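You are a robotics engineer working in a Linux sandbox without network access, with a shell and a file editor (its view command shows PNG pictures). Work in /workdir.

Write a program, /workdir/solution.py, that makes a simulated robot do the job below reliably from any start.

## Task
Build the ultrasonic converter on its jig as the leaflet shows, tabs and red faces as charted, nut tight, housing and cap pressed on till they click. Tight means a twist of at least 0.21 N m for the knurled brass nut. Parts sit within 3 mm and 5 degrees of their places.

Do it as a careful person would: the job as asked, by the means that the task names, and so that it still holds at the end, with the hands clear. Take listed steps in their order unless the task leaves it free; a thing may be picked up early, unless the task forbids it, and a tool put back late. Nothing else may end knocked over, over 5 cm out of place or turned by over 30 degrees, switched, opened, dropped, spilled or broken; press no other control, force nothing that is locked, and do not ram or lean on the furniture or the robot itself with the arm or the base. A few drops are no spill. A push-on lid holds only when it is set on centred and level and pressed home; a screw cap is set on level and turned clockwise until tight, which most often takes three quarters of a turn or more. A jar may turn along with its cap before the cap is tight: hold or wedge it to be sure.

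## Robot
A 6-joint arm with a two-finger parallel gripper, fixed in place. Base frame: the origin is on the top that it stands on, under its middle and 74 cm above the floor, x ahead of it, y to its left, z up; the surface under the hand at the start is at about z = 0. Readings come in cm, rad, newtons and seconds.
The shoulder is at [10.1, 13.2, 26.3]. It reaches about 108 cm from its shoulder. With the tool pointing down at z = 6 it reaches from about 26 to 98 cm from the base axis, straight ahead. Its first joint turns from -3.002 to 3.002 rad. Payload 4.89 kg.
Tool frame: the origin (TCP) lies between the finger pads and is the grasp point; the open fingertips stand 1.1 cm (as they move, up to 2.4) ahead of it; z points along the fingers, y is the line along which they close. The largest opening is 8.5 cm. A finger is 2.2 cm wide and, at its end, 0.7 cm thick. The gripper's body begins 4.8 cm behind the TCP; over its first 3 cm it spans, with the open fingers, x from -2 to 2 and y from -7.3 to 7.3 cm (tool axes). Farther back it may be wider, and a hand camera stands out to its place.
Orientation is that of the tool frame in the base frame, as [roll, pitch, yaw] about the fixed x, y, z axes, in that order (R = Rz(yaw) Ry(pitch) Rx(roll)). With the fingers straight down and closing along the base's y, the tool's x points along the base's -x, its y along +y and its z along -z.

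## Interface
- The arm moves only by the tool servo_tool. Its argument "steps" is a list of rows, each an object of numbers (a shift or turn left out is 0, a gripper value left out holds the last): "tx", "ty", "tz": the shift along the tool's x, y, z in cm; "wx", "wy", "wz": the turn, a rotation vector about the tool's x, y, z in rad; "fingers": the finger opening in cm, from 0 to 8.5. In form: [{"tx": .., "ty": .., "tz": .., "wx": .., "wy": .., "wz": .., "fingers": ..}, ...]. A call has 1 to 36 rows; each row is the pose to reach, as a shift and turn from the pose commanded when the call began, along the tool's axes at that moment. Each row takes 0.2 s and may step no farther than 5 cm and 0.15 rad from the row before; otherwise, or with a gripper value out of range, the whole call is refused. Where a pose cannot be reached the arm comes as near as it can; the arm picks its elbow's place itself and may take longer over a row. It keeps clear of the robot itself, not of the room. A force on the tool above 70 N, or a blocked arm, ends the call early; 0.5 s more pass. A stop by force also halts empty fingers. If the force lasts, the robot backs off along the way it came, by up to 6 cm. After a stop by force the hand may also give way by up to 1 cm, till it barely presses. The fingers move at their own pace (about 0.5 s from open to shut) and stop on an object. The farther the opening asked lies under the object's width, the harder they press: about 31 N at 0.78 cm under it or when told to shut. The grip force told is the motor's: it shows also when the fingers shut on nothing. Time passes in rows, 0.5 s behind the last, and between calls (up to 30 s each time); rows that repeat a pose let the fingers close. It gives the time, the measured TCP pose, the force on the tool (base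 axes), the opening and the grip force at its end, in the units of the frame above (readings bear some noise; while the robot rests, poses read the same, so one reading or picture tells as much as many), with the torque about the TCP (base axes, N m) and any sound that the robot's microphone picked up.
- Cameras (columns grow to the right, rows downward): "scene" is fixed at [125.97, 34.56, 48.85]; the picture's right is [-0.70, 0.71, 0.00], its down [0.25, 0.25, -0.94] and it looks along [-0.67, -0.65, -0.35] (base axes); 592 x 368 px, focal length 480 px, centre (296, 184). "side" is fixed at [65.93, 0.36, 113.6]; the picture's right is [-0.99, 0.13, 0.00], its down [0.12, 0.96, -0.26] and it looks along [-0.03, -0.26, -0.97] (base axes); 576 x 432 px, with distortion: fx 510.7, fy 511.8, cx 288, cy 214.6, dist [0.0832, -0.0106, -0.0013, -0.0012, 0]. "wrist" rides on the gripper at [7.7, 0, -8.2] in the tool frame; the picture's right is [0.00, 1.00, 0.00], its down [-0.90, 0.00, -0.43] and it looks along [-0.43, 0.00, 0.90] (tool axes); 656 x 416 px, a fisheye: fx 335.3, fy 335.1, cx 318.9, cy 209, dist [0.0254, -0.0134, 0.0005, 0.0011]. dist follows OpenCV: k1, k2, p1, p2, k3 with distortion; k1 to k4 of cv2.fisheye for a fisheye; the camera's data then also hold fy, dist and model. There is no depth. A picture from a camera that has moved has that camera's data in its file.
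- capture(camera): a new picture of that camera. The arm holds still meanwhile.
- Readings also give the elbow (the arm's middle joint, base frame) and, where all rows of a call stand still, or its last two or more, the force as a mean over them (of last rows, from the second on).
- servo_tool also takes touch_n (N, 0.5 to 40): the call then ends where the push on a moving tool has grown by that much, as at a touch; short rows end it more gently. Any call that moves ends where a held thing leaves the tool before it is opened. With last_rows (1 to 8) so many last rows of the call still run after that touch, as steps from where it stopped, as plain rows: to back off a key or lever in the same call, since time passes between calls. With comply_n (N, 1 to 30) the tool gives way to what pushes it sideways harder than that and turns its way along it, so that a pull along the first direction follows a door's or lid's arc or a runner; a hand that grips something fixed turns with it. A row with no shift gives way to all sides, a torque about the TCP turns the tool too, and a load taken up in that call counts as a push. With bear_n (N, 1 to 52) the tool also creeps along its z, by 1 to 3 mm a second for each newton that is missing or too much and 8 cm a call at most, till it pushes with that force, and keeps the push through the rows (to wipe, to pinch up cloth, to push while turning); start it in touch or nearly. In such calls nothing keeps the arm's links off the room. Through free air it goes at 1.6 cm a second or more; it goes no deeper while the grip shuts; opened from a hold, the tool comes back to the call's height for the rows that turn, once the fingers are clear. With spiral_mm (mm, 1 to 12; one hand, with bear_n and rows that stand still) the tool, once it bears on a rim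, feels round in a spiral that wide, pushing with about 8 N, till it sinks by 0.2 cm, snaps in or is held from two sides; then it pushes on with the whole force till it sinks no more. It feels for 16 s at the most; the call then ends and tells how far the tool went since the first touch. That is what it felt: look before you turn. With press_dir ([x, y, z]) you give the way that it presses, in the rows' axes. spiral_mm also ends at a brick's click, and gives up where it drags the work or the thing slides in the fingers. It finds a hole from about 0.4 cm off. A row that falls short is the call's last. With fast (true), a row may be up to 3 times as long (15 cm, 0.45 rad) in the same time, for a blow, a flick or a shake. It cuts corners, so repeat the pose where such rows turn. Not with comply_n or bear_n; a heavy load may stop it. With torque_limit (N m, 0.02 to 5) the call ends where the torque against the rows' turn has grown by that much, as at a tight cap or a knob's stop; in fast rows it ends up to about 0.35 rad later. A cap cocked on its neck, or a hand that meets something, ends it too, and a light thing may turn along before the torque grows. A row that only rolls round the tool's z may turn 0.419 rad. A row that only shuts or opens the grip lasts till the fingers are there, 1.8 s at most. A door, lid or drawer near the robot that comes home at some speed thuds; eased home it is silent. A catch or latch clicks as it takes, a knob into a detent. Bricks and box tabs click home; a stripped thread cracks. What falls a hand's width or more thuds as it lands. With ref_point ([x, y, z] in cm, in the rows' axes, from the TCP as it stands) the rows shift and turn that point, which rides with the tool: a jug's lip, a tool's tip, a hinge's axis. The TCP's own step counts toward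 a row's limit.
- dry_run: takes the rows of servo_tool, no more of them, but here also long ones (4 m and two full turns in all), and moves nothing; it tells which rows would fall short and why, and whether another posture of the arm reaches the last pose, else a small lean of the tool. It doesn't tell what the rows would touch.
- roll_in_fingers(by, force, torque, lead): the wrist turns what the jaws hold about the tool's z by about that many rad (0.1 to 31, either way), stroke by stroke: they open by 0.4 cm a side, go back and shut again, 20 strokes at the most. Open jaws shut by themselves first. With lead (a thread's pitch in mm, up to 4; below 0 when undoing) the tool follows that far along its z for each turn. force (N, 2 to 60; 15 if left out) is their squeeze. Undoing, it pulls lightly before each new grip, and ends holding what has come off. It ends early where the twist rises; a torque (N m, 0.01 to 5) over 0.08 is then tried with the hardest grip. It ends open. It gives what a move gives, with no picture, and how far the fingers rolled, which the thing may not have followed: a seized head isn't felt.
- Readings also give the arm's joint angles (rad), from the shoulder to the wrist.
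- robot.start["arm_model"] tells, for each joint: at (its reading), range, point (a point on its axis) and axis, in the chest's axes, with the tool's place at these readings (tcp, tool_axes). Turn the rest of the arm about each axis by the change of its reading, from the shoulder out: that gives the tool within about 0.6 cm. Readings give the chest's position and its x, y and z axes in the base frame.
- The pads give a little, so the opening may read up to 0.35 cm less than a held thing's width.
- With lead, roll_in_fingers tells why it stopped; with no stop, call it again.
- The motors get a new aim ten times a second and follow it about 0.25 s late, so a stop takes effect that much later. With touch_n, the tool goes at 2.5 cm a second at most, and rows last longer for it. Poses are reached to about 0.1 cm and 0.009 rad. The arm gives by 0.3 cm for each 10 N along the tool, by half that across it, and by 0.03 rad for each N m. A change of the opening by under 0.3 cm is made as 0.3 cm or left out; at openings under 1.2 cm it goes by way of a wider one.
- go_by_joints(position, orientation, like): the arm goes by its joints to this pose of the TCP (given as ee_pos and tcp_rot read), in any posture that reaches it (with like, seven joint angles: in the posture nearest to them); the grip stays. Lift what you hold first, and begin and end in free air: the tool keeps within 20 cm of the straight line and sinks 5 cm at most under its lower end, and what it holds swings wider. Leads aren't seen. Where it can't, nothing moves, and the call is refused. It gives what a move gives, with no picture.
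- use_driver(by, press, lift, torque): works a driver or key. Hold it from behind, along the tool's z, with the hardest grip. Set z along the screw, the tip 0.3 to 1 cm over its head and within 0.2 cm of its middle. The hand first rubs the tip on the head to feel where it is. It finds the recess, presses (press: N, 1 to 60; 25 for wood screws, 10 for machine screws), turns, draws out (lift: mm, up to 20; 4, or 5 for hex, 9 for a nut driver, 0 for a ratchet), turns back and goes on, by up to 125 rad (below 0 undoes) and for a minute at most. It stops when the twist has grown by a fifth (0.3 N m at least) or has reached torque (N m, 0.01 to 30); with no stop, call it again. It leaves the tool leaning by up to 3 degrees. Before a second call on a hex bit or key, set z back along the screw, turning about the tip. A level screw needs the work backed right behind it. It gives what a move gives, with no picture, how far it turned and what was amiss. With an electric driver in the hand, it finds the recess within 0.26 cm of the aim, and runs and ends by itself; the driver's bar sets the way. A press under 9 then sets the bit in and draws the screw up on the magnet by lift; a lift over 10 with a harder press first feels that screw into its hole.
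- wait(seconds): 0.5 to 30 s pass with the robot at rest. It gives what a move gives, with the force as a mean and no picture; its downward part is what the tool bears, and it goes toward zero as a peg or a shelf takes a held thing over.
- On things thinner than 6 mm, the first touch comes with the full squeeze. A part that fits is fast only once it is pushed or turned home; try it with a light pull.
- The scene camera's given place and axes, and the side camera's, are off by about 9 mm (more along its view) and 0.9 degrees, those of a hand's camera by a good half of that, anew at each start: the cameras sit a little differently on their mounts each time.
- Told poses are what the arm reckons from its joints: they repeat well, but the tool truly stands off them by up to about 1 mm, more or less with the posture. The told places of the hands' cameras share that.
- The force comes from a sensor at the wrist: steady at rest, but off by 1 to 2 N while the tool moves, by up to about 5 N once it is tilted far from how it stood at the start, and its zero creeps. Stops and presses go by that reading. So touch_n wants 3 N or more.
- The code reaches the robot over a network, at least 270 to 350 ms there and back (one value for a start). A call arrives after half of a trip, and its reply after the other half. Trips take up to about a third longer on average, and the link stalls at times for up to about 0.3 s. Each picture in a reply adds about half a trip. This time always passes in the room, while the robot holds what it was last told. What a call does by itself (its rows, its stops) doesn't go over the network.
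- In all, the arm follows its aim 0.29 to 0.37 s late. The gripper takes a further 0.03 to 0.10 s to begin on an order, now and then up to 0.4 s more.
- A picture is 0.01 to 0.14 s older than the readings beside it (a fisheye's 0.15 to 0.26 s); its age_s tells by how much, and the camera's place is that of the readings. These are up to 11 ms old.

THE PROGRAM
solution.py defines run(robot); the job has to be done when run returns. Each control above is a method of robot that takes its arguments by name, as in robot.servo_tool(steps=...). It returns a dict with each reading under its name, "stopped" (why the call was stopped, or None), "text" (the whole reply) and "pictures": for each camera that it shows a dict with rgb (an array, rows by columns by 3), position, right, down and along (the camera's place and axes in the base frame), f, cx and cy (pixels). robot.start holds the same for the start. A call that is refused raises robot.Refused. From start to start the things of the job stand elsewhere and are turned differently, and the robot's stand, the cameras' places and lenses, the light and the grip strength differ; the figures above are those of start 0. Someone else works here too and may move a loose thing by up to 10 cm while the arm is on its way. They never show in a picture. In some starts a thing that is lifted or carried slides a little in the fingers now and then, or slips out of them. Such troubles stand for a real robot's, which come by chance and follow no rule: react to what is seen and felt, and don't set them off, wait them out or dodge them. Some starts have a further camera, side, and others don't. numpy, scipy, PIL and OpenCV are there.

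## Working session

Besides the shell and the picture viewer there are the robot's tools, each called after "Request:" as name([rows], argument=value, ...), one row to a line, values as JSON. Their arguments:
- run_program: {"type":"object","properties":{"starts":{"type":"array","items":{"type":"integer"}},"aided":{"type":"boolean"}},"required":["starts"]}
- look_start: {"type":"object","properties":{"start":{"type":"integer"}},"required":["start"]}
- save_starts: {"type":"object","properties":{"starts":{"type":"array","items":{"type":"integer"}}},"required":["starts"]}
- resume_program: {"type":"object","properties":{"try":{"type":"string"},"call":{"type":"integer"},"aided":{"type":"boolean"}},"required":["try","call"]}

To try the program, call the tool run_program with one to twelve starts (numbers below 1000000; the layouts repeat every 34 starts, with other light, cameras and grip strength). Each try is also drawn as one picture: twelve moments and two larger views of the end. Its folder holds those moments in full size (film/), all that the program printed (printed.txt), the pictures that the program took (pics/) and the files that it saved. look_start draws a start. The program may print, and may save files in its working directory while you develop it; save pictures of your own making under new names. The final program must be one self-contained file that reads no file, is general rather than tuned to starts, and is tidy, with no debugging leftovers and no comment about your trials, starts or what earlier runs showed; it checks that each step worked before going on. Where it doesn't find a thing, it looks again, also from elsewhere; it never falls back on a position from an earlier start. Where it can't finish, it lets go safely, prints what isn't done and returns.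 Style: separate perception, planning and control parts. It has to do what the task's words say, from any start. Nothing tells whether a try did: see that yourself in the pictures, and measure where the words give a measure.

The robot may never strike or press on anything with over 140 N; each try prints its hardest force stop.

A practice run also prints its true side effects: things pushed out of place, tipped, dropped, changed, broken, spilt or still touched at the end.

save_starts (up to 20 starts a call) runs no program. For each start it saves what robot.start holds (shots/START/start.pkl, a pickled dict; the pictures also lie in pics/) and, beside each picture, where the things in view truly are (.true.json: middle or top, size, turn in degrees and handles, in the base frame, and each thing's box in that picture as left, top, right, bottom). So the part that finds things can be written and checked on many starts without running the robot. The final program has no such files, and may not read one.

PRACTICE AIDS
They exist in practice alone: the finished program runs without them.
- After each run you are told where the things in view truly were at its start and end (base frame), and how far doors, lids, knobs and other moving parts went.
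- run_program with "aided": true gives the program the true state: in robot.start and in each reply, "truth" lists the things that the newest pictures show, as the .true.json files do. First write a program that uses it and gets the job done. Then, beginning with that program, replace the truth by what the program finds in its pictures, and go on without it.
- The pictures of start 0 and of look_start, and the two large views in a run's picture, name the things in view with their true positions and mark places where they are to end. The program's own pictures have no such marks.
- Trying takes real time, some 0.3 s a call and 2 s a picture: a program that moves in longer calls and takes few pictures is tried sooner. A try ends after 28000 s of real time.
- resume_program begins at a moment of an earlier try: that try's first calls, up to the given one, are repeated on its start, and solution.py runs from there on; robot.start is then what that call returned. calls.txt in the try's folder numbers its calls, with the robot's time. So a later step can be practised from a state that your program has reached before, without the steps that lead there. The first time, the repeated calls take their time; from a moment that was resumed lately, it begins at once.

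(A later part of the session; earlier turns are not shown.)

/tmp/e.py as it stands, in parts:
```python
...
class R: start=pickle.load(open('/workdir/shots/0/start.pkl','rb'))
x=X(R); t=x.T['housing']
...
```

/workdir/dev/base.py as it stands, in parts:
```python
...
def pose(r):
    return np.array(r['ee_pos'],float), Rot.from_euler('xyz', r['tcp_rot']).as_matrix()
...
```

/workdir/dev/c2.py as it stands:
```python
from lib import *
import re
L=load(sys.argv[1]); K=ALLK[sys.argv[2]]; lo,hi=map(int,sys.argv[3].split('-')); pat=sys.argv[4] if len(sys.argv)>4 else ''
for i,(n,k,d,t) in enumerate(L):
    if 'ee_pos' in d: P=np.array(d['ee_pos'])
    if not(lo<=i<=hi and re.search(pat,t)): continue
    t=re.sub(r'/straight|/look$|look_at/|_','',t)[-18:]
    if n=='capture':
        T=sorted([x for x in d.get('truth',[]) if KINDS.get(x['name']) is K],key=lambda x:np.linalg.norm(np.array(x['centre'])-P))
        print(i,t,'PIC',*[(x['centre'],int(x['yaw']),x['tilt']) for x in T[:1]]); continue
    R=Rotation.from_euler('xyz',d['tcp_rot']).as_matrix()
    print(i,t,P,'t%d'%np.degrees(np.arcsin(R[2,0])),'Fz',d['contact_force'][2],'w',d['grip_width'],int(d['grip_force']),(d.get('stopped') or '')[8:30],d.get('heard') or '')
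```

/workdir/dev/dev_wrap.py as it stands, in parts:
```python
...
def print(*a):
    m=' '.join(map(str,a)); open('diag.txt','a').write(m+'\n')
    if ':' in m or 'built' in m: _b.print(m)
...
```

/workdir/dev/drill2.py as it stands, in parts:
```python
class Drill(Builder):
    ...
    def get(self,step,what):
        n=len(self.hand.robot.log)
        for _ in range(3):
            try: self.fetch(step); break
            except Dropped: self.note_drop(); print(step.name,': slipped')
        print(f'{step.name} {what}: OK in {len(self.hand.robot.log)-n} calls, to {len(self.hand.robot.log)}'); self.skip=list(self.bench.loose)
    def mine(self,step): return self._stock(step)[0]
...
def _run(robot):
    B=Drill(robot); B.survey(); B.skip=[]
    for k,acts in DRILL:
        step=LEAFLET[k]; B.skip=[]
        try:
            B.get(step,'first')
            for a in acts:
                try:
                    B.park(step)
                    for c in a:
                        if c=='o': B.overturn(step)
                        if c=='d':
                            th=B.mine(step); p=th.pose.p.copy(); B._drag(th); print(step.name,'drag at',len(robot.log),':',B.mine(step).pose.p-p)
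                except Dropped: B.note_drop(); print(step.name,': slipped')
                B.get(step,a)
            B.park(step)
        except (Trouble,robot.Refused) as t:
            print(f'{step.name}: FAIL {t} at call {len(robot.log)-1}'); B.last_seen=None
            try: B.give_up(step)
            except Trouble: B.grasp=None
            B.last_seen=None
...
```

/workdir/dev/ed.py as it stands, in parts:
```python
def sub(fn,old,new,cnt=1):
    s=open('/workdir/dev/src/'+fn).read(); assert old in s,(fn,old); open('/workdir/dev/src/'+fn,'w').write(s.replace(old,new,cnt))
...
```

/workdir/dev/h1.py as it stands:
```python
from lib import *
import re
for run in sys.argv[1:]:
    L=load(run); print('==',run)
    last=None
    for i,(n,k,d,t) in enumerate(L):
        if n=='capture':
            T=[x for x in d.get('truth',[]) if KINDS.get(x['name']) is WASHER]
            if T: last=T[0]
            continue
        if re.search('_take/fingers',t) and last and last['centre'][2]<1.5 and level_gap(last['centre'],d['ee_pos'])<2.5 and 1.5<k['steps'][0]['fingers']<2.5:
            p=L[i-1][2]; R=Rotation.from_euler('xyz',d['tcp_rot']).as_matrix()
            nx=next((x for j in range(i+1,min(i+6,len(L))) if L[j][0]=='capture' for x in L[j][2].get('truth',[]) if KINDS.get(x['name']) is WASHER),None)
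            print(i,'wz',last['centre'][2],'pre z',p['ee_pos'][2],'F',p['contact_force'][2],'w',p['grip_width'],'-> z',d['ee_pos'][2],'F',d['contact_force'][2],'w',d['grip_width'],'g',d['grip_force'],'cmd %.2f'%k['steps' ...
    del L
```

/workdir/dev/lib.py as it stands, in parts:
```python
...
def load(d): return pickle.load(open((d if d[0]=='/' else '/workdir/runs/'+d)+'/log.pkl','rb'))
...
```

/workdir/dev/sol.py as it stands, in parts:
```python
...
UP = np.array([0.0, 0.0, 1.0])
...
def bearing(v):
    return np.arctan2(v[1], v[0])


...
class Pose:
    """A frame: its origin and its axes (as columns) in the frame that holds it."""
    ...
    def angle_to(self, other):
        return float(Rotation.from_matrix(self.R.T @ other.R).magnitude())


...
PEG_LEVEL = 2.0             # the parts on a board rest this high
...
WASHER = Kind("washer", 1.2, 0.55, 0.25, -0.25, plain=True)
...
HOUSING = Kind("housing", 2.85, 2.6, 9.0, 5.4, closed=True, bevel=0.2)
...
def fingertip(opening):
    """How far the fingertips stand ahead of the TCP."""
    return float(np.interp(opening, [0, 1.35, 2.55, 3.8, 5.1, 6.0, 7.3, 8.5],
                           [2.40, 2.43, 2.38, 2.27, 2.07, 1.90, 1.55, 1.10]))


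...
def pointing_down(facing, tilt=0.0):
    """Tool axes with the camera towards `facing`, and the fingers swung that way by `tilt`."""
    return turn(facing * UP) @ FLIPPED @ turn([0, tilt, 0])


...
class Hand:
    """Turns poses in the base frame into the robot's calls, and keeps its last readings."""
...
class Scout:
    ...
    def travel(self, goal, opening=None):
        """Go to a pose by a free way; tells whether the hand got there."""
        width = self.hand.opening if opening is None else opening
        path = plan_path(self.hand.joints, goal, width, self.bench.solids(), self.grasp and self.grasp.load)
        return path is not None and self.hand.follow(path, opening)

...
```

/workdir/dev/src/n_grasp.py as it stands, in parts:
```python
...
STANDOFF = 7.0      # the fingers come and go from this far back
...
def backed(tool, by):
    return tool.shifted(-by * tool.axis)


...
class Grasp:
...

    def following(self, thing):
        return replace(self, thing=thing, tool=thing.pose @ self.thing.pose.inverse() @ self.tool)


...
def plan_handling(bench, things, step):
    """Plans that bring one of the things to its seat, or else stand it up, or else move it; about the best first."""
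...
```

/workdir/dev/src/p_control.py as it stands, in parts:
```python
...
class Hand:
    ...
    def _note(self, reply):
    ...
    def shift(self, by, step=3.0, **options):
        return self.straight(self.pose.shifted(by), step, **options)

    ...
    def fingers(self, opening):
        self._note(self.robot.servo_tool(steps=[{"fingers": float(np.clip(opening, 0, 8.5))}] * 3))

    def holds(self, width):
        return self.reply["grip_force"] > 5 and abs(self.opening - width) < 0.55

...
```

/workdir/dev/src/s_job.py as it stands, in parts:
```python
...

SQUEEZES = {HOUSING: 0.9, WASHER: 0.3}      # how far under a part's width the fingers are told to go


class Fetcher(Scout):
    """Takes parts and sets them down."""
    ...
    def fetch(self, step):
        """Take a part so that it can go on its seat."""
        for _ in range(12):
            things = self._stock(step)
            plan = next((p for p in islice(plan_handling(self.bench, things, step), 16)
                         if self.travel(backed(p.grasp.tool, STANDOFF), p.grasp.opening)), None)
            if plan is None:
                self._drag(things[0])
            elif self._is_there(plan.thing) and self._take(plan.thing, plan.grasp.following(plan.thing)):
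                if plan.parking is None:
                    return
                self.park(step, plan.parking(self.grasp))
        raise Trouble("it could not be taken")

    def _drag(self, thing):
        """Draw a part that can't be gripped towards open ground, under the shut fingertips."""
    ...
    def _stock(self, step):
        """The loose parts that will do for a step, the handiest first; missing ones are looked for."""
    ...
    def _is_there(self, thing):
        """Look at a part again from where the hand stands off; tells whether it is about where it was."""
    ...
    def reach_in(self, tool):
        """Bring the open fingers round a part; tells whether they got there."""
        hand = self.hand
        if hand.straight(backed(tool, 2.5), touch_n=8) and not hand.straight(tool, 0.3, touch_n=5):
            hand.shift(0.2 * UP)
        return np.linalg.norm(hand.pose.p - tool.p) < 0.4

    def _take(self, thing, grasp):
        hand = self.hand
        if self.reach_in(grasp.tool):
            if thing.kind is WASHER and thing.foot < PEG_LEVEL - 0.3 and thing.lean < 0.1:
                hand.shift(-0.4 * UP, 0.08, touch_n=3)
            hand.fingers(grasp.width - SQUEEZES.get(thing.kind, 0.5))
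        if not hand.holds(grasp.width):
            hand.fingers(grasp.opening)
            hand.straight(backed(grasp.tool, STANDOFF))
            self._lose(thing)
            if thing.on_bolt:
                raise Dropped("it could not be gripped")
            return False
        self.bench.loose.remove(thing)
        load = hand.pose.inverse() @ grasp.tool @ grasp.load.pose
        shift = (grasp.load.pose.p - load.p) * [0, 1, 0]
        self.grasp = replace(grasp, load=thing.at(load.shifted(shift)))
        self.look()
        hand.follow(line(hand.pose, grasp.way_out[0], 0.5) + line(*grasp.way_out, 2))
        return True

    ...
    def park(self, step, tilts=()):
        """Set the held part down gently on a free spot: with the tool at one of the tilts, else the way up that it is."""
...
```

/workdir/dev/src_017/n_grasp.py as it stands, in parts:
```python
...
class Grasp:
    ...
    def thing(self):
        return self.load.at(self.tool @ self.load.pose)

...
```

```bash
cd /workdir/dev; export OMP_NUM_THREADS=1; sed -i 's/L\[i+2\]\[2\]/L[min(i+2,len(L)-1)][2]/g' h1.py; python3 h1.py 022_start29 022_start9 020_start16 020_start19 020_start21 020_start25 020_start27 020_start28 2>&1 | cut -c1-190; python3 c2.py 022_start29 'washer' 37-72 | cut -c1-150
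```

```text
== 022_start29
69 wz 0.1 pre z 2.24 F 0.0 w 3.93 -> z 2.63 F 1.2 w 2.08 g 0.1 cmd 2.10 tilt 0.0 0.2 off [0.05 0.04] in row 3: the held thi | next 3.87 
76 wz 0.1 pre z 2.26 F 0.3 w 3.87 -> z 2.63 F 1.2 w 2.12 g 0.1 cmd 2.10 tilt 0.2 -0.0 off [-0.01  0.14] in row 3: the held thi | next 3.93 
83 wz 0.1 pre z 2.25 F 0.8 w 3.93 -> z 2.61 F 1.6 w 2.16 g 0.6 cmd 2.10 tilt -0.1 0.1 off [-0.07 -0.04] in row 1: the held thi | next 2.12 
== 022_start9
45 wz 0.1 pre z 2.23 F 0.4 w 3.87 -> z 2.57 F 8.7 w 1.92 g 6.1 cmd 2.10 tilt -0.1 -0.5 off [0.02 0.08]  | next 2.07 in row 4: the hel
63 wz 0.1 pre z 2.2 F 1.5 w 3.93 -> z 2.38 F 5.3 w 2.37 g 20.2 cmd 2.10 tilt 0.0 -0.3 off [-0.05  0.09]  | next 2.07 in row 3: the hel
81 wz 0.1 pre z 2.21 F 0.1 w 3.87 -> z 2.36 F 0.4 w 2.07 g 1.1 cmd 2.10 tilt 0.1 -0.1 off [-0.11  0.15] in row 3: the held thi | next 2.07 
== 020_start16
525 wz 1.3 pre z 3.85 F 0.2 w 3.92 -> z 3.88 F 0.8 w 1.92 g 0.5 cmd 1.90 tilt -1.4 3.5 off [-0.09 -0.07]  | next 3.92 
== 020_start19
== 020_start21
== 020_start25
286 wz 0.1 pre z 2.45 F 0.7 w 3.96 -> z 2.65 F 4.5 w 1.89 g 0.0 cmd 1.90 tilt -0.3 0.0 off [-0.09  0.01]  | next 3.89 
302 wz 0.1 pre z 2.49 F 0.4 w 3.91 -> z 2.66 F 3.4 w 1.91 g 0.0 cmd 1.90 tilt 0.1 -0.0 off [-0.02 -0.1 ]  | next 3.91 
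317 wz 0.1 pre z 2.52 F 0.1 w 3.91 -> z 2.49 F 0.0 w 2.88 g 0.0 cmd 1.90 tilt -0.3 0.0 off [-0.05  0.01] in row 3: the held thi | next 4.28 
== 020_start27
304 wz 1.3 pre z 3.54 F -1.0 w 3.89 -> z 3.86 F 8.7 w 1.88 g 0.1 cmd 1.90 tilt -0.9 -0.4 off [0.16 0.21]  | next 3.95 
319 wz 1.3 pre z 3.56 F -0.2 w 3.92 -> z 3.86 F 7.5 w 1.93 g 0.0 cmd 1.90 tilt -0.3 0.1 off [0.21 0.17]  | next 3.89 
334 wz 1.3 pre z 3.54 F -0.5 w 3.89 -> z 3.87 F 6.6 w 1.88 g 0.1 cmd 1.90 tilt 0.6 0.3 off [0.08 0.09]  | next 3.89 
349 wz 1.3 pre z 3.51 F -0.7 w 3.92 -> z 3.67 F 3.0 w 2.21 g 18.1 cmd 1.90 tilt -0.2 0.5 off [0.17 0.06]  | next 2.21 
== 020_start28
37 fetch/take/reachin [10.84 60.3   6.67] t0 Fz 0.1 w 3.87 0  
38 fetch/take/reachin [10.9  60.37  4.16] t0 Fz 0.0 w 3.87 0  
39 fetch/take/fingers [10.9  60.36  4.15] t0 Fz 0.1 w 2.2 3  
40 fetch/take/fingers [10.9  60.37  4.14] t0 Fz -0.1 w 3.87 0  
41 run/get/fetch/take [10.88 60.38 11.13] t0 Fz -0.5 w 3.87 0  
42 tock/search/travel [11.26 60.32 24.19] t0 Fz -0.2 w 8.52 0  
43 /stock/search/look PIC ([10.9, 60.5, 2.1], -128, 0)
44 ock/examine/travel [11.36 62.58 14.3 ] t0 Fz -0.3 w 8.52 0  
45 stock/examine/look PIC ([10.9, 60.5, 2.1], -128, 0)
46 ock/examine/travel [11.68 60.28 14.49] t-14 Fz 0.6 w 8.52 0  
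47 stock/examine/look PIC ([10.9, 60.5, 2.1], -128, 0)
48 ock/examine/travel [10.77 59.64 14.55] t-14 Fz 0.3 w 8.52 0  
49 stock/examine/look PIC ([10.9, 60.5, 2.1], -128, 0)
50 n/get/fetch/travel [10.91 60.4  11.18] t0 Fz 0.5 w 3.87 0  
51 /get/fetch/isthere PIC ([10.9, 60.5, 2.1], -128, 0)
52 fetch/take/reachin [10.87 60.35  6.65] t0 Fz 0.1 w 3.87 0  
53 fetch/take/reachin [10.88 60.37  4.12] t0 Fz 0.2 w 3.87 0  
54 fetch/take/fingers [10.88 60.37  4.13] t0 Fz -0.1 w 2.2 18  
55 run/get/fetch/take PIC ([10.9, 60.5, 2.1], -126, 0)
56 run/get/fetch/take [10.88 60.35 11.16] t0 Fz -0.6 w 2.2 28  
57 :run/park/travel [36.35 32.76  5.13] t0 Fz 0.0 w 2.2 27  
58 run/park/checkload PIC ([36.5, 32.8, 3.3], 178, 1)
59 :run/park [36.43 32.94  2.72] t-2 Fz 0.2 w 2.2 27  
60 n/park/lower/shift [36.43 32.99  2.45] t-2 Fz 0.2 w 2.2 27 in row 6: the force on 
61 n/park/lower/shift [36.44 32.96  2.54] t-2 Fz 0.0 w 2.2 28  
62 ower/letgo/fingers [36.45 32.96  2.54] t-2 Fz -0.1 w 3.93 0  
63 :run/park/lower [36.17 32.86  9.55] t-2 Fz -0.3 w 3.93 0  
64 n/get/fetch/travel [36.61 32.91  9.5 ] t0 Fz 0.2 w 3.93 0  
65 /get/fetch/isthere PIC ([36.6, 33.0, 0.1], 177, 0)
66 fetch/take/reachin [36.57 32.89  4.99] t0 Fz 0.1 w 3.93 0  
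67 fetch/take/reachin [36.6  32.88  2.47] t0 Fz 0.0 w 3.93 0  
68 t/fetch/take/shift [36.62 32.89  2.24] t0 Fz 0.0 w 3.93 0 in row 5: the force on 
69 fetch/take/fingers [36.67 32.99  2.63] t0 Fz 1.2 w 2.08 0 in row 3: the held thi 
70 :run/get/notedrop [36.63 32.98  7.63] t0 Fz -0.5 w 2.08 0  
71 n/get/fetch/travel [36.63 32.97  9.44] t0 Fz -0.4 w 3.87 0  
72 /get/fetch/isthere PIC ([36.5, 33.2, 0.1], -180, 0)
```

```bash
cd /workdir/dev; cat mk.sh; cat > exp4.py <<'E'

def _run(robot):
    h=Hand(robot); R0=pointing_down(bearing(h.pose.R[:,0])); P=h.pose.p.copy()
    def safe(f,*a,**k):
        try: return f(*a,**k)
        except Dropped: return None
    def where():
        r=robot.capture(camera='wrist'); T=[x for x in r['truth'] if x['name']=='thick washer']
        return np.array(T[0]['centre']),T[0]['tilt']
    safe(h.fingers,3.9); safe(h.straight,Pose(np.r_[P[:2],7.0],R0))
    for pre,press,sq,tilt in TRIALS:
        res=[]
        for rep in range(2):
            c,t=where()
            if t not in (0,180,1,179) or c[2]>0.3: print('washer at:',c,t); return
            ax=pointing_down(bearing(R0[:,0]),tilt)
            def tool(o,z): return Pose(np.r_[c[:2],z]-ax@[-1.1*np.sign(tilt),0,fingertip(o)],ax)
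            safe(h.straight,tool(pre,0.4),opening=pre)
            safe(h.shift,-0.8*UP,0.08,touch_n=3)
            if press: safe(h._note,robot.servo_tool(steps=[{'tz':0.}]*6,bear_n=press))
            z0=h.pose.p[2]
            kw=dict(bear_n=press) if press else {}
            safe(h._note,robot.servo_tool(steps=[{'fingers':2.4-sq}]*5,**kw))
            a=(h.pose.p[2]-z0,h.opening,h.reply['grip_force'],h.reply['contact_force'][2])
            safe(h.shift,2.0*UP,0.5)
            ok=h.reply['grip_force']>5
            res.append('%s z0 %.2f dz %.2f w %.2f g %.0f F %.0f -> w %.2f g %.0f'%('OK  ' if ok else 'FAIL',z0,*a,h.opening,h.reply['grip_force']))
            if ok: safe(h.shift,-1.85*UP,0.5)
            safe(h.fingers,3.9); safe(h.straight,Pose(np.r_[c[:2],7.0],R0))
        print(f'pre {pre} press {press} sq {sq} tilt {tilt}:',' | '.join(res))
TRIALS=[(pre,press,sq,0.0) for pre in (2.85,3.9) for press in (0,6,15) for sq in (0.2,0.45)]+[(2.85,0,0.3,0.3),(2.85,8,0.3,0.3)]
E
./mk.sh exp4.py; head -75 ../runs/022_start29/calls.txt | tail -12 | cut -c1-120;  python3 c2.py 022_start9 'washer' 38-46 | cut -c1-150
```

```text
#!/bin/bash
cd /workdir/dev; cat src/*.py > sol.py; cat sol.py dev_wrap.py $@ > ../solution.py; python -c "import sol"
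64 156.9 s servo_tool
65 157.2 s capture
66 160.3 s servo_tool
67 163.2 s servo_tool
68 165.1 s servo_tool
69 167.1 s servo_tool
70 170.2 s servo_tool
71 172.0 s servo_tool
72 172.3 s capture
73 175.4 s servo_tool
74 178.3 s servo_tool
75 180.2 s servo_tool
38 ower/letgo/fingers [ 12.49 -56.86   2.45] t0 Fz -0.4 w 3.87 0  
39 :run/park/lower [ 12.44 -56.78   9.5 ] t0 Fz -0.9 w 3.87 0  
40 n/get/fetch/travel [ 12.44 -56.94   9.51] t0 Fz -0.7 w 3.87 0  
41 /get/fetch/isthere PIC ([12.5, -57.0, 0.1], -99, 0)
42 fetch/take/reachin [ 12.28 -56.83   4.98] t0 Fz -0.1 w 3.87 0  
43 fetch/take/reachin [ 12.41 -56.89   2.49] t0 Fz -0.2 w 3.87 0  
44 t/fetch/take/shift [ 12.38 -56.9    2.23] t0 Fz 0.4 w 3.87 0 in row 6: the force on 
45 fetch/take/fingers [ 12.44 -57.01   2.57] t0 Fz 8.7 w 1.92 6  
46 run/get/fetch/take PIC ([12.2, -57.0, 0.2], -99, 6)
```

Request:
resume_program(try="022_start29", call=66, aided=true)

```text
start 29: the program ran to its end; ended at 446 s after 168 calls; force stops 2, the hardest at 70 N; side effects: none; picture: runs/023_start29/film.png
truly, at the start (base frame, cm): white insulating sleeve middle [15.6, 56.7, 3.5], turned -129.0 degrees; copper electrode middle [16.5, 34.1, 2.6], turned 66.0 degrees; piezo ring middle [18.4, 69.8, 2.3], turned -129.0 degrees; copper electrode middle [22.2, 32.3, 2.6], turned -90.0 degrees; piezo ring middle [23.1, 66.1, 2.3], turned -129.0 degrees; copper electrode middle [14.3, 24.8, 2.6], turned 93.0 degrees; piezo ring middle [19.3, 61.4, 2.3], turned -129.0 degrees; copper electrode middle [20.1, 23.0, 2.6], turned -110.0 degrees; piezo ring middle [14.6, 65.2, 2.3], turned -129.0 degrees; steel back mass middle [21.2, 83.2, 1.1], turned -87.0 degrees; thick washer middle [10.9, 60.5, 2.1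], turned -129.0 degrees; knurled brass nut middle [34.2, 69.9, 0.6], turned 140.0 degrees; black converter housing middle [37.0, 3.9, 2.9], turned -107.0 degrees; red dust cap middle [39.1, 54.9, 0.8], turned 127.0 degrees; stack chart middle [58.2, 25.7, 13.3], turned -93.0 degrees; electrode board middle [18.3, 28.6, 1.2], turned -102.0 degrees
truly, at the end (base frame, cm): white insulating sleeve middle [15.6, 56.7, 3.5], turned -129.0 degrees; copper electrode middle [16.5, 34.1, 2.6], turned 66.0 degrees; piezo ring middle [18.4, 69.8, 2.3], turned -129.0 degrees; copper electrode middle [22.2, 32.3, 2.6], turned -90.0 degrees; piezo ring middle [23.1, 66.1, 2.3], turned -129.0 degrees; copper electrode middle [14.3, 24.8, 2.6], turned 93.0 degrees; piezo ring middle [19.3, 61.4, 2.3], turned -129.0 degrees; copper electrode middle [20.1, 23.0, 2.6], turned -110.0 degrees; piezo ring middle [14.6, 65.2, 2.3], turned -129.0 degrees; steel back mass middle [21.2, 83.2, 1.1], turned -87.0 degrees; thick washer middle [35.9, 34.2, 1.1], turned -145.0 degrees; knurled brass nut middle [34.2, 69.9, 0.6], turned 140.0 degrees; black converter housing middle [37.0, 3.9, 2.9], turned -107.0 degrees; red dust cap middle [39.1, 54.9, 0.8], turned 127.0 degrees; electrode board middle [18.3, 28.6, 1.2], turned -102.0 degrees; stack chart middle [58.2, 25.7, 13.3], turned -93.0 degrees
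pre 2.85 press 0 sq 0.2 tilt 0.0: FAIL z0 2.35 dz 0.08 w 2.37 g 17 F 3 -> w 2.24 g 0 | FAIL z0 2.36 dz 0.29 w 2.20 g 0 F 0 -> w 2.20 g 0
pre 2.85 press 0 sq 0.45 tilt 0.0: FAIL z0 2.35 dz 0.29 w 1.92 g 0 F -0 -> w 1.92 g 0 | FAIL z0 2.36 dz 0.29 w 1.96 g 0 F 1 -> w 1.96 g 0
pre 2.85 press 6 sq 0.2 tilt 0.0: FAIL z0 2.37 dz 0.04 w 2.20 g 2 F 6 -> w 2.20 g 2 | FAIL z0 2.35 dz 0.04 w 2.20 g 3 F 6 -> w 2.20 g 3
pre 2.85 press 6 sq 0.45 tilt 0.0: FAIL z0 2.34 dz 0.29 w 1.92 g 0 F 2 -> w 1.92 g 0 | FAIL z0 2.35 dz 0.28 w 1.92 g 0 F 2 -> w 1.96 g 0
pre 2.85 press 15 sq 0.2 tilt 0.0: FAIL z0 2.34 dz 0.04 w 2.24 g 1 F 15 -> w 2.20 g 0 | FAIL z0 2.34 dz 0.28 w 1.85 g 5 F 7 -> w 2.24 g 0
pre 2.85 press 15 sq 0.45 tilt 0.0: FAIL z0 2.33 dz 0.06 w 2.20 g 17 F 14 -> w 1.92 g 0 | OK   z0 2.35 dz 0.05 w 2.20 g 17 F 15 -> w 2.20 g 17
pre 3.9 press 0 sq 0.2 tilt 0.0: FAIL z0 2.23 dz 0.16 w 2.20 g 4 F 5 -> w 2.20 g 4 | FAIL z0 2.26 dz 0.12 w 2.20 g 0 F 4 -> w 2.20 g 0
pre 3.9 press 0 sq 0.45 tilt 0.0: OK   z0 2.25 dz 0.14 w 2.20 g 18 F 3 -> w 2.20 g 17 | OK   z0 2.28 dz 0.13 w 2.20 g 19 F 3 -> w 2.20 g 20
pre 3.9 press 6 sq 0.2 tilt 0.0: FAIL z0 2.23 dz 0.15 w 2.20 g 1 F 6 -> w 2.20 g 1 | FAIL z0 2.24 dz 0.16 w 2.20 g 2 F 6 -> w 2.20 g 1
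pre 3.9 press 6 sq 0.45 tilt 0.0: OK   z0 2.27 dz 0.11 w 2.20 g 17 F 6 -> w 2.20 g 17 | OK   z0 2.23 dz 0.15 w 2.20 g 19 F 1 -> w 2.20 g 19
washer at: [35.9 34.2  1.1] 90
```

```bash
cd /workdir/dev; export OMP_NUM_THREADS=1; python3 - <<'E'
from lib import *
L=load('023_start29')
for i,(n,k,d,t) in enumerate(L):
    if i>len(L)-22 or '70' in str(d.get('stopped')):
        if n=='capture': print(i,'PIC',[(x['centre'],x['tilt']) for x in d['truth'] if x['name']=='thick washer']); continue
        print(i,{a:b for a,b in k.items() if a!='steps'},len(k.get('steps',[])),d['ee_pos'],d['contact_force'],d['grip_width'],d['grip_force'],(d.get('stopped') or '')[:70])
E
```

```text
93 {} 5 [36.53, 33.65, 2.39] [-0.4, 0.1, 0.9] 2.2 16.8 stopped in row 5: the force on the tool passed its limit at 70 N (the 
148 {} 5 [36.5, 33.48, 2.39] [-0.5, -0.2, 0.8] 2.2 17.4 
149 {} 3 [36.48, 33.5, 2.29] [-0.4, -0.1, 0.3] 3.96 0.1 
150 {} 3 [36.52, 33.49, 7.05] [-0.7, 0.4, -0.4] 3.96 0.0 
151 PIC [([36.5, 33.5, 0.1], 0)]
152 {} 3 [36.52, 33.49, 2.64] [-0.1, -0.2, -0.1] 3.96 0.1 
153 {'touch_n': 3} 12 [36.53, 33.51, 2.23] [-0.1, 0.0, 0.2] 3.96 0.2 stopped in row 8: the force on the tool changed by as much as was aske
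154 {'bear_n': 6} 6 [36.53, 33.51, 2.23] [-1.5, -1.0, 6.4] 3.96 0.1 
155 {'bear_n': 6} 5 [36.56, 33.53, 2.38] [-0.5, -0.1, 0.8] 2.2 19.1 stopped in row 1: the force on the tool passed its limit at 70 N (the 
156 {} 6 [36.53, 33.51, 4.43] [-0.7, 0.1, -0.1] 2.2 19.4 
157 {} 5 [36.48, 33.45, 2.49] [-0.4, 0.1, 0.0] 2.2 18.9 
158 {} 3 [36.49, 33.45, 2.5] [-0.3, 0.0, 0.2] 3.96 0.1 
159 {} 3 [36.57, 33.55, 7.01] [-0.4, -0.2, -0.4] 3.96 0.1 
160 PIC [([36.4, 33.4, 0.1], 0)]
161 {} 3 [36.36, 33.4, 2.66] [-0.1, 0.3, 0.2] 3.96 0.0 
162 {'touch_n': 3} 12 [36.37, 33.38, 2.24] [-0.5, 0.1, 0.6] 3.96 0.1 stopped in row 9: the force on the tool changed by as much as was aske
163 {'bear_n': 15} 6 [36.36, 33.38, 2.21] [-3.7, -2.3, 15.9] 4.04 2.5 
164 {'bear_n': 15} 5 [36.3, 33.46, 2.39] [0.0, -0.4, 1.4] 2.2 0.3 stopped in row 5: the held thing left the tool; the commanded pose is 
165 {} 6 [36.27, 33.43, 4.33] [0.0, 0.0, -0.5] 2.2 0.0 
166 {} 3 [36.27, 33.45, 4.42] [-0.5, -0.1, -0.6] 3.87 0.1 
167 {} 2 [36.41, 33.42, 6.96] [-0.2, 0.4, -0.3] 3.93 0.1 
168 PIC [([35.9, 34.2, 1.1], 90)]
```

```bash
cd /workdir/dev; cat > exp4.py <<'E'

def _run(robot):
    h=Hand(robot); Y0=bearing(h.pose.R[:,0]); P=h.pose.p.copy(); rng=np.random.default_rng(1); peak=[0]
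    def safe(f,*a,**k):
        try: return f(*a,**k)
        except Dropped: return None
    def where():
        r=robot.capture(camera='wrist'); T=[x for x in r['truth'] if x['name']=='thick washer']
        return np.array(T[0]['centre']),T[0]['tilt'],T[0]['yaw']
    safe(h.fingers,3.9); safe(h.straight,Pose(np.r_[P[:2],6.0],pointing_down(Y0)))
    out={}
    for rep in range(8):
        for tr in TRIALS:
            pre,rise,press,cmds=tr
            c,t,yaw=where()
            if c[2]>0.3:
                safe(h.straight,Pose(np.r_[c[:2]+[3,0],3.6],pointing_down(Y0)),opening=0); safe(h.shift,np.array([-4.,0,0]),.5); safe(h.shift,3*UP); safe(h.fingers,3.9); safe(h.shift,np.array([0,0,.1]))
                c,t,yaw=where()
                if c[2]>0.3: print('washer at:',c,t); break
            y=Y0+rng.uniform(-.4,.4); ax=pointing_down(y)
            safe(h.straight,Pose(np.r_[c[:2],0.3+fingertip(pre)],ax),opening=pre)
            safe(h.shift,-0.7*UP,0.08,touch_n=3)
            if rise: safe(h.shift,rise*UP)
            if press: safe(h._note,robot.servo_tool(steps=[{'tz':0.}]*4,bear_n=press))
            kw=dict(bear_n=press) if press else {}; note=''
            for cmd in cmds:
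                safe(h._note,robot.servo_tool(steps=[{'fingers':cmd}]*3,**kw)); note+='!'*('70 N' in str(h.reply['stopped']))
            w=h.opening
            safe(h.shift,1.0*UP,0.5)
            ok=h.reply['grip_force']>5 and h.opening>2.1
            out.setdefault(tr,[]).append('%s%s%02d'%('+' if ok else '-',note,(yaw-np.degrees(y))%45)+('c' if w>2.3 else ''))
            if ok: safe(h.shift,-0.9*UP,0.5)
            safe(h.straight,Pose(np.r_[h.pose.p[:2],h.pose.p[2]],ax),opening=3.9); safe(h.straight,Pose(np.r_[c[:2],6.0],ax))
    for k,v in out.items(): print(k,':',*v)
TRIALS=[(2.85,0,0,(2.25,1.9)),(3.9,0.07,0,(1.9,)),(3.3,0,0,(1.9,)),(2.85,0,6,(2.25,1.9)),(2.7,0,10,(2.35,2.0)),(3.3,0,0,(2.25,1.9)),(3.3,0,0,(1.0,))]
E
./mk.sh exp4.py
```

```text
(no output)
```

Request:
resume_program(try="022_start29", call=66, aided=true)

```text
start 29: the program ran to its end; ended at 883 s after 471 calls; force stops 2, the hardest at 70 N; side effects: none; picture: runs/024_start29/film.png
truly, at the start (base frame, cm): white insulating sleeve middle [15.6, 56.7, 3.5], turned -129.0 degrees; copper electrode middle [16.5, 34.1, 2.6], turned 66.0 degrees; piezo ring middle [18.4, 69.8, 2.3], turned -129.0 degrees; copper electrode middle [22.2, 32.3, 2.6], turned -90.0 degrees; piezo ring middle [23.1, 66.1, 2.3], turned -129.0 degrees; copper electrode middle [14.3, 24.8, 2.6], turned 93.0 degrees; piezo ring middle [19.3, 61.4, 2.3], turned -129.0 degrees; copper electrode middle [20.1, 23.0, 2.6], turned -110.0 degrees; piezo ring middle [14.6, 65.2, 2.3], turned -129.0 degrees; steel back mass middle [21.2, 83.2, 1.1], turned -87.0 degrees; thick washer middle [10.9, 60.5, 2.1], turned -129.0 degrees; knurled brass nut middle [34.2, 69.9, 0.6], turned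 140.0 degrees; black converter housing middle [37.0, 3.9, 2.9], turned -107.0 degrees; red dust cap middle [39.1, 54.9, 0.8], turned 127.0 degrees; stack chart middle [58.2, 25.7, 13.3], turned -93.0 degrees; electrode board middle [18.3, 28.6, 1.2], turned -102.0 degrees
truly, at the end (base frame, cm): white insulating sleeve middle [15.6, 56.7, 3.5], turned -129.0 degrees; copper electrode middle [16.5, 34.1, 2.6], turned 66.0 degrees; piezo ring middle [18.4, 69.8, 2.3], turned -129.0 degrees; copper electrode middle [22.2, 32.3, 2.6], turned -90.0 degrees; piezo ring middle [23.1, 66.1, 2.3], turned -129.0 degrees; copper electrode middle [14.3, 24.8, 2.6], turned 93.0 degrees; piezo ring middle [19.3, 61.4, 2.3], turned -129.0 degrees; copper electrode middle [20.1, 23.0, 2.6], turned -110.0 degrees; piezo ring middle [14.6, 65.2, 2.3], turned -129.0 degrees; steel back mass middle [21.2, 83.2, 1.1], turned -87.0 degrees; thick washer middle [38.5, 32.7, 0.1], turned 121.0 degrees; knurled brass nut middle [34.2, 69.9, 0.6], turned 140.0 degrees; black converter housing middle [37.0, 3.9, 2.9], turned -107.0 degrees; red dust cap middle [39.1, 54.9, 0.8], turned 127.0 degrees; stack chart middle [58.2, 25.7, 13.3], turned -93.0 degrees; electrode board middle [18.3, 28.6, 1.2], turned -102.0 degrees
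(2.85, 0, 0, (2.25, 1.9)) : +06c -42 -35 +20 +26 -29 -34 -09
(3.9, 0.07, 0, (1.9,)) : -32 -34 -27 -12 -29 -19 -37 -18
(3.3, 0, 0, (1.9,)) : +23 -08 +37c -36 -44 -41c -05 -17
(2.85, 0, 6, (2.25, 1.9)) : -31c +23 +25 -34c +18 +44c +22 -04c
(2.7, 0, 10, (2.35, 2.0)) : +06c -32c -30c +42c +!44c +17 +22 +22
(3.3, 0, 0, (2.25, 1.9)) : -01c -36 +21 -06 -37 -40 -11c -05
(3.3, 0, 0, (1.0,)) : -27 +13c +44c -20 +43c -!28 +40c -14
```

```bash
cd /workdir/dev; cat ed.py; python3 - <<'E'
from ed import *
sub('src/p_control.py','''    def holds(self, width):''','''    def pinch(self, width):
        """Shut the fingers by steps on a thin thing, their tips bearing on the ground so that they don't ride over it."""
        self.fingers(width + 0.35)
        self.shift(-0.5 * UP, 0.08, touch_n=3)
        for opening in (width + 0.35, width - 0.05, width - 0.4):
            self._note(self.robot.servo_tool(steps=[{"fingers": opening}] * 3, bear_n=9))

    def holds(self, width):''')
sub('src/s_job.py','''SQUEEZES = {HOUSING: 0.9, WASHER: 0.3}      # how far under a part's width the fingers are told to go


''','')
sub('src/s_job.py','''        for _ in range(12):
            things = self._stock(step)
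            plan = next((p for p in islice(plan_handling(self.bench, things, step), 16)
                         if self.travel(backed(p.grasp.tool, STANDOFF), p.grasp.opening)), None)
            if plan is None:
                self._drag(things[0])
            elif self._is_there(plan.thing) and self._take(plan.thing, plan.grasp.following(plan.thing)):
                if plan.parking is None:
                    return
                self.park(step, plan.parking(self.grasp))
''','''        failed = []
        for _ in range(14):
            things = self._stock(step)
            plans = (p for p in plan_handling(self.bench, things, step) if not any(map(p.grasp.is_like, failed)))
            plan = next((p for p in islice(plans, 16) if self.travel(backed(p.grasp.tool, STANDOFF), p.grasp.opening)), None)
            if plan is None:
                self._drag(things[0])
            elif self._is_there(plan.thing):
                grasp = plan.grasp.following(plan.thing)
                if not self._take(plan.thing, grasp):
                    failed.append(grasp)
                elif plan.parking is None:
                    return
                else:
                    self.park(step, plan.parking(self.grasp))
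''')
sub('src/s_job.py','''    def _take(self, thing, grasp):
        hand = self.hand
        if self.reach_in(grasp.tool):
            if thing.kind is WASHER and thing.foot < PEG_LEVEL - 0.3 and thing.lean < 0.1:
                hand.shift(-0.4 * UP, 0.08, touch_n=3)
            hand.fingers(grasp.width - SQUEEZES.get(thing.kind, 0.5))
        if not hand.holds(grasp.width):
''','''    def _grip(self, thing, width):
        """Shut the fingers on a part; tells whether they hold it."""
        try:
            if thing.kind is WASHER and thing.foot < PEG_LEVEL - 0.3 and thing.lean < 0.1:
                self.hand.pinch(width)
            else:
                self.hand.fingers(width - (0.9 if thing.kind is HOUSING else 0.5))
        except Dropped:
            return False
        return self.hand.holds(width)

    def _take(self, thing, grasp):
        hand = self.hand
        if not (self.reach_in(grasp.tool) and self._grip(thing, grasp.width)):
''')
sub('src/n_grasp.py','''    def following(self, thing):''','''    def is_like(self, other):
        return np.linalg.norm(self.tool.p - other.tool.p) < 0.5 and self.tool.angle_to(other.tool) < 0.15

    def following(self, thing):''')
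E
sed -i 's/^DRILL=.*/DRILL=[(10,["","","",""]),(0,["d"]),(11,["o"]),(9,["d"])]/' drill2.py
python3 - <<'E'
import re
s=open('/workdir/dev/drill2.py').read()
s=s.replace("            B.park(step)\n        except (Trouble","            B.park(step); B.mine(step)\n        except (Trouble").replace("                try:\n                    B.park(step)","                try:\n                    if B.grasp is not None: B.park(step)")
open('/workdir/dev/drill2.py','w').write(s)
E
./mk.sh drill2.py
```

```text
def sub(fn,old,new,cnt=1):
    s=open('/workdir/dev/src/'+fn).read(); assert old in s,(fn,old); open('/workdir/dev/src/'+fn,'w').write(s.replace(old,new,cnt))
def between(fn,start,end,new):
    s=open('/workdir/dev/src/'+fn).read(); i=s.index(start); j=s.index(end,i+1) if end else len(s); open('/workdir/dev/src/'+fn,'w').write(s[:i]+new+s[j:])Traceback (most recent call last):
  File "<stdin>", line 2, in <module>
  File "/workdir/dev/ed.py", line 2, in sub
    s=open('/workdir/dev/src/'+fn).read(); assert old in s,(fn,old); open('/workdir/dev/src/'+fn,'w').write(s.replace(old,new,cnt))
      ~~~~^^^^^^^^^^^^^^^^^^^^^^^^
FileNotFoundError: [Errno 2] No such file or directory: '/workdir/dev/src/src/p_control.py'
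```

```bash
cd /workdir/dev; python3 - <<'E'
from ed import *
sub('p_control.py','''    def holds(self, width):''','''    def pinch(self, width):
        """Shut the fingers by steps on a thin thing, their tips bearing on the ground so that they don't ride over it."""
        self.fingers(width + 0.35)
        self.shift(-0.5 * UP, 0.08, touch_n=3)
        for opening in (width + 0.35, width - 0.05, width - 0.4):
            self._note(self.robot.servo_tool(steps=[{"fingers": opening}] * 3, bear_n=9))

    def holds(self, width):''')
sub('s_job.py','''SQUEEZES = {HOUSING: 0.9, WASHER: 0.3}      # how far under a part's width the fingers are told to go


''','') if 'SQUEEZES = ' in open('src/s_job.py').read() else None
sub('s_job.py','''        for _ in range(12):
            things = self._stock(step)
            plan = next((p for p in islice(plan_handling(self.bench, things, step), 16)
                         if self.travel(backed(p.grasp.tool, STANDOFF), p.grasp.opening)), None)
            if plan is None:
                self._drag(things[0])
            elif self._is_there(plan.thing) and self._take(plan.thing, plan.grasp.following(plan.thing)):
                if plan.parking is None:
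                    return
                self.park(step, plan.parking(self.grasp))
''','''        failed = []
        for _ in range(14):
            things = self._stock(step)
            plans = (p for p in plan_handling(self.bench, things, step) if not any(map(p.grasp.is_like, failed)))
            plan = next((p for p in islice(plans, 16) if self.travel(backed(p.grasp.tool, STANDOFF), p.grasp.opening)), None)
            if plan is None:
                self._drag(things[0])
            elif self._is_there(plan.thing):
                grasp = plan.grasp.following(plan.thing)
                if not self._take(plan.thing, grasp):
                    failed.append(grasp)
                elif plan.parking is None:
                    return
                else:
                    self.park(step, plan.parking(self.grasp))
''')
sub('s_job.py','''    def _take(self, thing, grasp):
        hand = self.hand
        if self.reach_in(grasp.tool):
            if thing.kind is WASHER and thing.foot < PEG_LEVEL - 0.3 and thing.lean < 0.1:
                hand.shift(-0.4 * UP, 0.08, touch_n=3)
            hand.fingers(grasp.width - SQUEEZES.get(thing.kind, 0.5))
        if not hand.holds(grasp.width):
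''','''    def _grip(self, thing, width):
        """Shut the fingers on a part; tells whether they hold it."""
        try:
            if thing.kind is WASHER and thing.foot < PEG_LEVEL - 0.3 and thing.lean < 0.1:
                self.hand.pinch(width)
            else:
                self.hand.fingers(width - (0.9 if thing.kind is HOUSING else 0.5))
        except Dropped:
            return False
        return self.hand.holds(width)

    def _take(self, thing, grasp):
        hand = self.hand
        if not (self.reach_in(grasp.tool) and self._grip(thing, grasp.width)):
''')
sub('n_grasp.py','''    def following(self, thing):''','''    def is_like(self, other):
        return np.linalg.norm(self.tool.p - other.tool.p) < 0.5 and self.tool.angle_to(other.tool) < 0.15

    def following(self, thing):''')
E
grep -n "SQUEEZES" src/*.py; tail -3 drill2.py; grep -n "B.park" drill2.py; ./mk.sh drill2.py
```

```text
            except Trouble: B.grasp=None
            B.last_seen=None
DRILL=[(10,["","","",""]),(0,["d"]),(11,["o"]),(9,["d"])]
27:                    if B.grasp is not None: B.park(step)
34:            B.park(step); B.mine(step)
```

Request:
run_program(starts=[9,29,14], aided=true)

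```text
start 9: the program ran to its end; ended at 880 s after 363 calls; force stops 0; side effects: none; picture: runs/025_start9/film.png
truly, at the start (base frame, cm): white insulating sleeve middle [27.2, -35.1, 3.5], turned -74.0 degrees; copper electrode middle [29.3, -75.8, 2.6], turned 118.0 degrees; piezo ring middle [18.0, -25.3, 2.3], turned -74.0 degrees; copper electrode middle [34.2, -72.4, 2.6], turned -38.0 degrees; piezo ring middle [23.8, -23.6, 2.3], turned -74.0 degrees; copper electrode middle [35.4, -83.3, 2.6], turned 145.0 degrees; piezo ring middle [25.5, -29.4, 2.3], turned -74.0 degrees; copper electrode middle [40.3, -79.8, 2.6], turned -58.0 degrees; piezo ring middle [19.7, -31.1, 2.3], turned -74.0 degrees; steel back mass middle [35.5, -8.1, 1.1], turned -79.0 degrees; thick washer middle [21.4, -36.8, 2.1], turned -74.0 degrees; knurled brass nut middle [36.8, -21.4, 0.6], turned 57.0 degrees; black converter housing middle [28.2, -98.9, 2.9], turned 99.0 degrees; red dust cap middle [7.9, -84.6, 0.8], turned -124.0 degrees; leaflet middle [54.0, -31.2, 13.3], turned -99.0 degrees
truly, at the end (base frame, cm): white insulating sleeve middle [15.5, -68.9, 1.5], turned 126.0 degrees; copper electrode middle [29.3, -75.8, 2.6], turned 118.0 degrees; piezo ring middle [18.0, -25.3, 2.3], turned -74.0 degrees; copper electrode middle [34.2, -72.4, 2.6], turned -38.0 degrees; piezo ring middle [23.8, -23.6, 2.3], turned -74.0 degrees; copper electrode middle [35.4, -83.3, 2.6], turned 145.0 degrees; piezo ring middle [25.5, -29.4, 2.3], turned -74.0 degrees; copper electrode middle [40.3, -79.8, 2.6], turned -58.0 degrees; piezo ring middle [19.7, -31.1, 2.3], turned -74.0 degrees; steel back mass middle [18.5, -84.0, 1.1], turned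 -145.0 degrees; thick washer middle [12.4, -57.1, 0.1], turned -77.0 degrees; knurled brass nut middle [36.5, -20.9, 0.6], turned 66.0 degrees; black converter housing middle [28.2, -98.9, 2.9], turned 99.0 degrees; red dust cap middle [7.9, -84.6, 0.8], turned -124.0 degrees; electrode board middle [34.8, -77.8, 1.2], turned -50.0 degrees; stack chart middle [57.7, -77.7, 13.3], turned -89.0 degrees
washer first: OK in 7 calls, to 33
washer : OK in 11 calls, to 51
washer : slipped
washer : slipped
washer : OK in 40 calls, to 94
washer : OK in 11 calls, to 112
washer : OK in 11 calls, to 130
sleeve first: OK in 7 calls, to 144
sleeve drag at 156 : [ 1.21  0.18 -0.79]
sleeve d: OK in 23 calls, to 272
nut first: OK in 7 calls, to 286
nut : slipped
nut o: OK in 15 calls, to 316
back mass first: OK in 7 calls, to 330
back mass drag at 342 : [ 2.58 -0.05 -0.  ]
back mass d: OK in 7 calls, to 357

start 29: the program ran to its end; ended at 6597 s after 2608 calls; force stops 0; side effects: none; picture: runs/025_start29/film.png
truly, at the start (base frame, cm): white insulating sleeve middle [15.6, 56.7, 3.5], turned -129.0 degrees; copper electrode middle [16.5, 34.1, 2.6], turned 66.0 degrees; piezo ring middle [18.4, 69.8, 2.3], turned -129.0 degrees; copper electrode middle [22.2, 32.3, 2.6], turned -90.0 degrees; piezo ring middle [23.1, 66.1, 2.3], turned -129.0 degrees; copper electrode middle [14.3, 24.8, 2.6], turned 93.0 degrees; piezo ring middle [19.3, 61.4, 2.3], turned -129.0 degrees; copper electrode middle [20.1, 23.0, 2.6], turned -110.0 degrees; piezo ring middle [14.6, 65.2, 2.3], turned -129.0 degrees; steel back mass middle [21.2, 83.2, 1.1], turned -87.0 degrees; thick washer middle [10.9, 60.5, 2.1], turned -129.0 degrees; knurled brass nut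 middle [34.2, 69.9, 0.6], turned 140.0 degrees; black converter housing middle [37.0, 3.9, 2.9], turned -107.0 degrees; red dust cap middle [39.1, 54.9, 0.8], turned 127.0 degrees; stack chart middle [58.2, 25.7, 13.3], turned -93.0 degrees; electrode board middle [18.3, 28.6, 1.2], turned -102.0 degrees
truly, at the end (base frame, cm): 
washer first: OK in 7 calls, to 42
washer : slipped
washer : OK in 32 calls, to 81
washer : slipped
washer : slipped
washer : OK in 984 calls, to 1068
washer : slipped
washer: FAIL it could not be taken at call 2427
sleeve first: OK in 7 calls, to 2435
sleeve drag at 2447 : [-0.67 -1.11 -0.74]
sleeve d: OK in 23 calls, to 2502
nut first: OK in 7 calls, to 2516
nut o: OK in 23 calls, to 2559
back mass first: OK in 7 calls, to 2573
back mass drag at 2585 : [ 0.44 -0.53 -0.  ]
back mass d: OK in 7 calls, to 2602

start 14: the program ran to its end; ended at 815 s after 392 calls; force stops 0; side effects: none; picture: runs/025_start14/film.png
truly, at the start (base frame, cm): white insulating sleeve middle [31.8, -32.5, 3.5], turned -90.0 degrees; copper electrode middle [29.7, -64.7, 2.6], turned 78.0 degrees; piezo ring middle [25.8, -20.5, 2.3], turned -90.0 degrees; copper electrode middle [35.7, -65.2, 2.6], turned -78.0 degrees; piezo ring middle [31.8, -20.5, 2.3], turned -90.0 degrees; copper electrode middle [29.7, -74.3, 2.6], turned 105.0 degrees; piezo ring middle [31.8, -26.5, 2.3], turned -90.0 degrees; copper electrode middle [35.7, -74.8, 2.6], turned -98.0 degrees; piezo ring middle [25.8, -26.5, 2.3], turned -90.0 degrees; steel back mass middle [42.8, -30.7, 1.1], turned 12.0 degrees; thick washer middle [25.8, -32.5, 2.1], turned -90.0 degrees; knurled brass nut middle [12.5, -33.7, 0.6], turned -175.0 degrees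; black converter housing middle [12.6, -70.4, 2.9], turned 115.0 degrees; red dust cap middle [38.9, -57.4, 0.8], turned 53.0 degrees; leaflet middle [57.1, -26.3, 13.3], turned -91.0 degrees; ring board middle [28.8, -26.5, 1.2], turned -90.0 degrees
truly, at the end (base frame, cm): white insulating sleeve middle [18.6, -85.0, 1.5], turned 7.0 degrees; copper electrode middle [29.7, -64.7, 2.6], turned 78.0 degrees; piezo ring middle [25.8, -20.5, 2.3], turned -90.0 degrees; copper electrode middle [35.7, -65.2, 2.6], turned -78.0 degrees; piezo ring middle [31.8, -20.5, 2.3], turned -90.0 degrees; copper electrode middle [29.7, -74.3, 2.6], turned 105.0 degrees; piezo ring middle [31.8, -26.5, 2.3], turned -90.0 degrees; copper electrode middle [35.7, -74.8, 2.6], turned -98.0 degrees; piezo ring middle [25.8, -26.5, 2.3], turned -90.0 degrees; steel back mass middle [6.5, -84.9, 1.1], turned -23.0 degrees; thick washer middle [12.5, -54.9, 0.1], turned -122.0 degrees; knurled brass nut middle [12.5, -43.0, 0.6], turned -162.0 degrees; black converter housing middle [12.6, -70.4, 2.9], turned 115.0 degrees; red dust cap middle [38.9, -57.4, 0.8], turned 53.0 degrees; electrode board middle [32.7, -69.8, 1.2], turned -90.0 degrees
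washer first: OK in 7 calls, to 35
washer : slipped
washer : slipped
washer : OK in 72 calls, to 114
washer : slipped
washer : slipped
washer : slipped
washer : slipped
washer : OK in 81 calls, to 198
washer : OK in 19 calls, to 217
washer : OK in 11 calls, to 235
sleeve first: OK in 7 calls, to 249
sleeve drag at 261 : [-0.13 -1.62 -0.8 ]
sleeve d: OK in 21 calls, to 290
nut first: OK in 7 calls, to 304
nut o: OK in 21 calls, to 345
back mass first: OK in 7 calls, to 359
back mass drag at 371 : [ 0.04  2.36 -0.  ]
back mass d: OK in 7 calls, to 386
```

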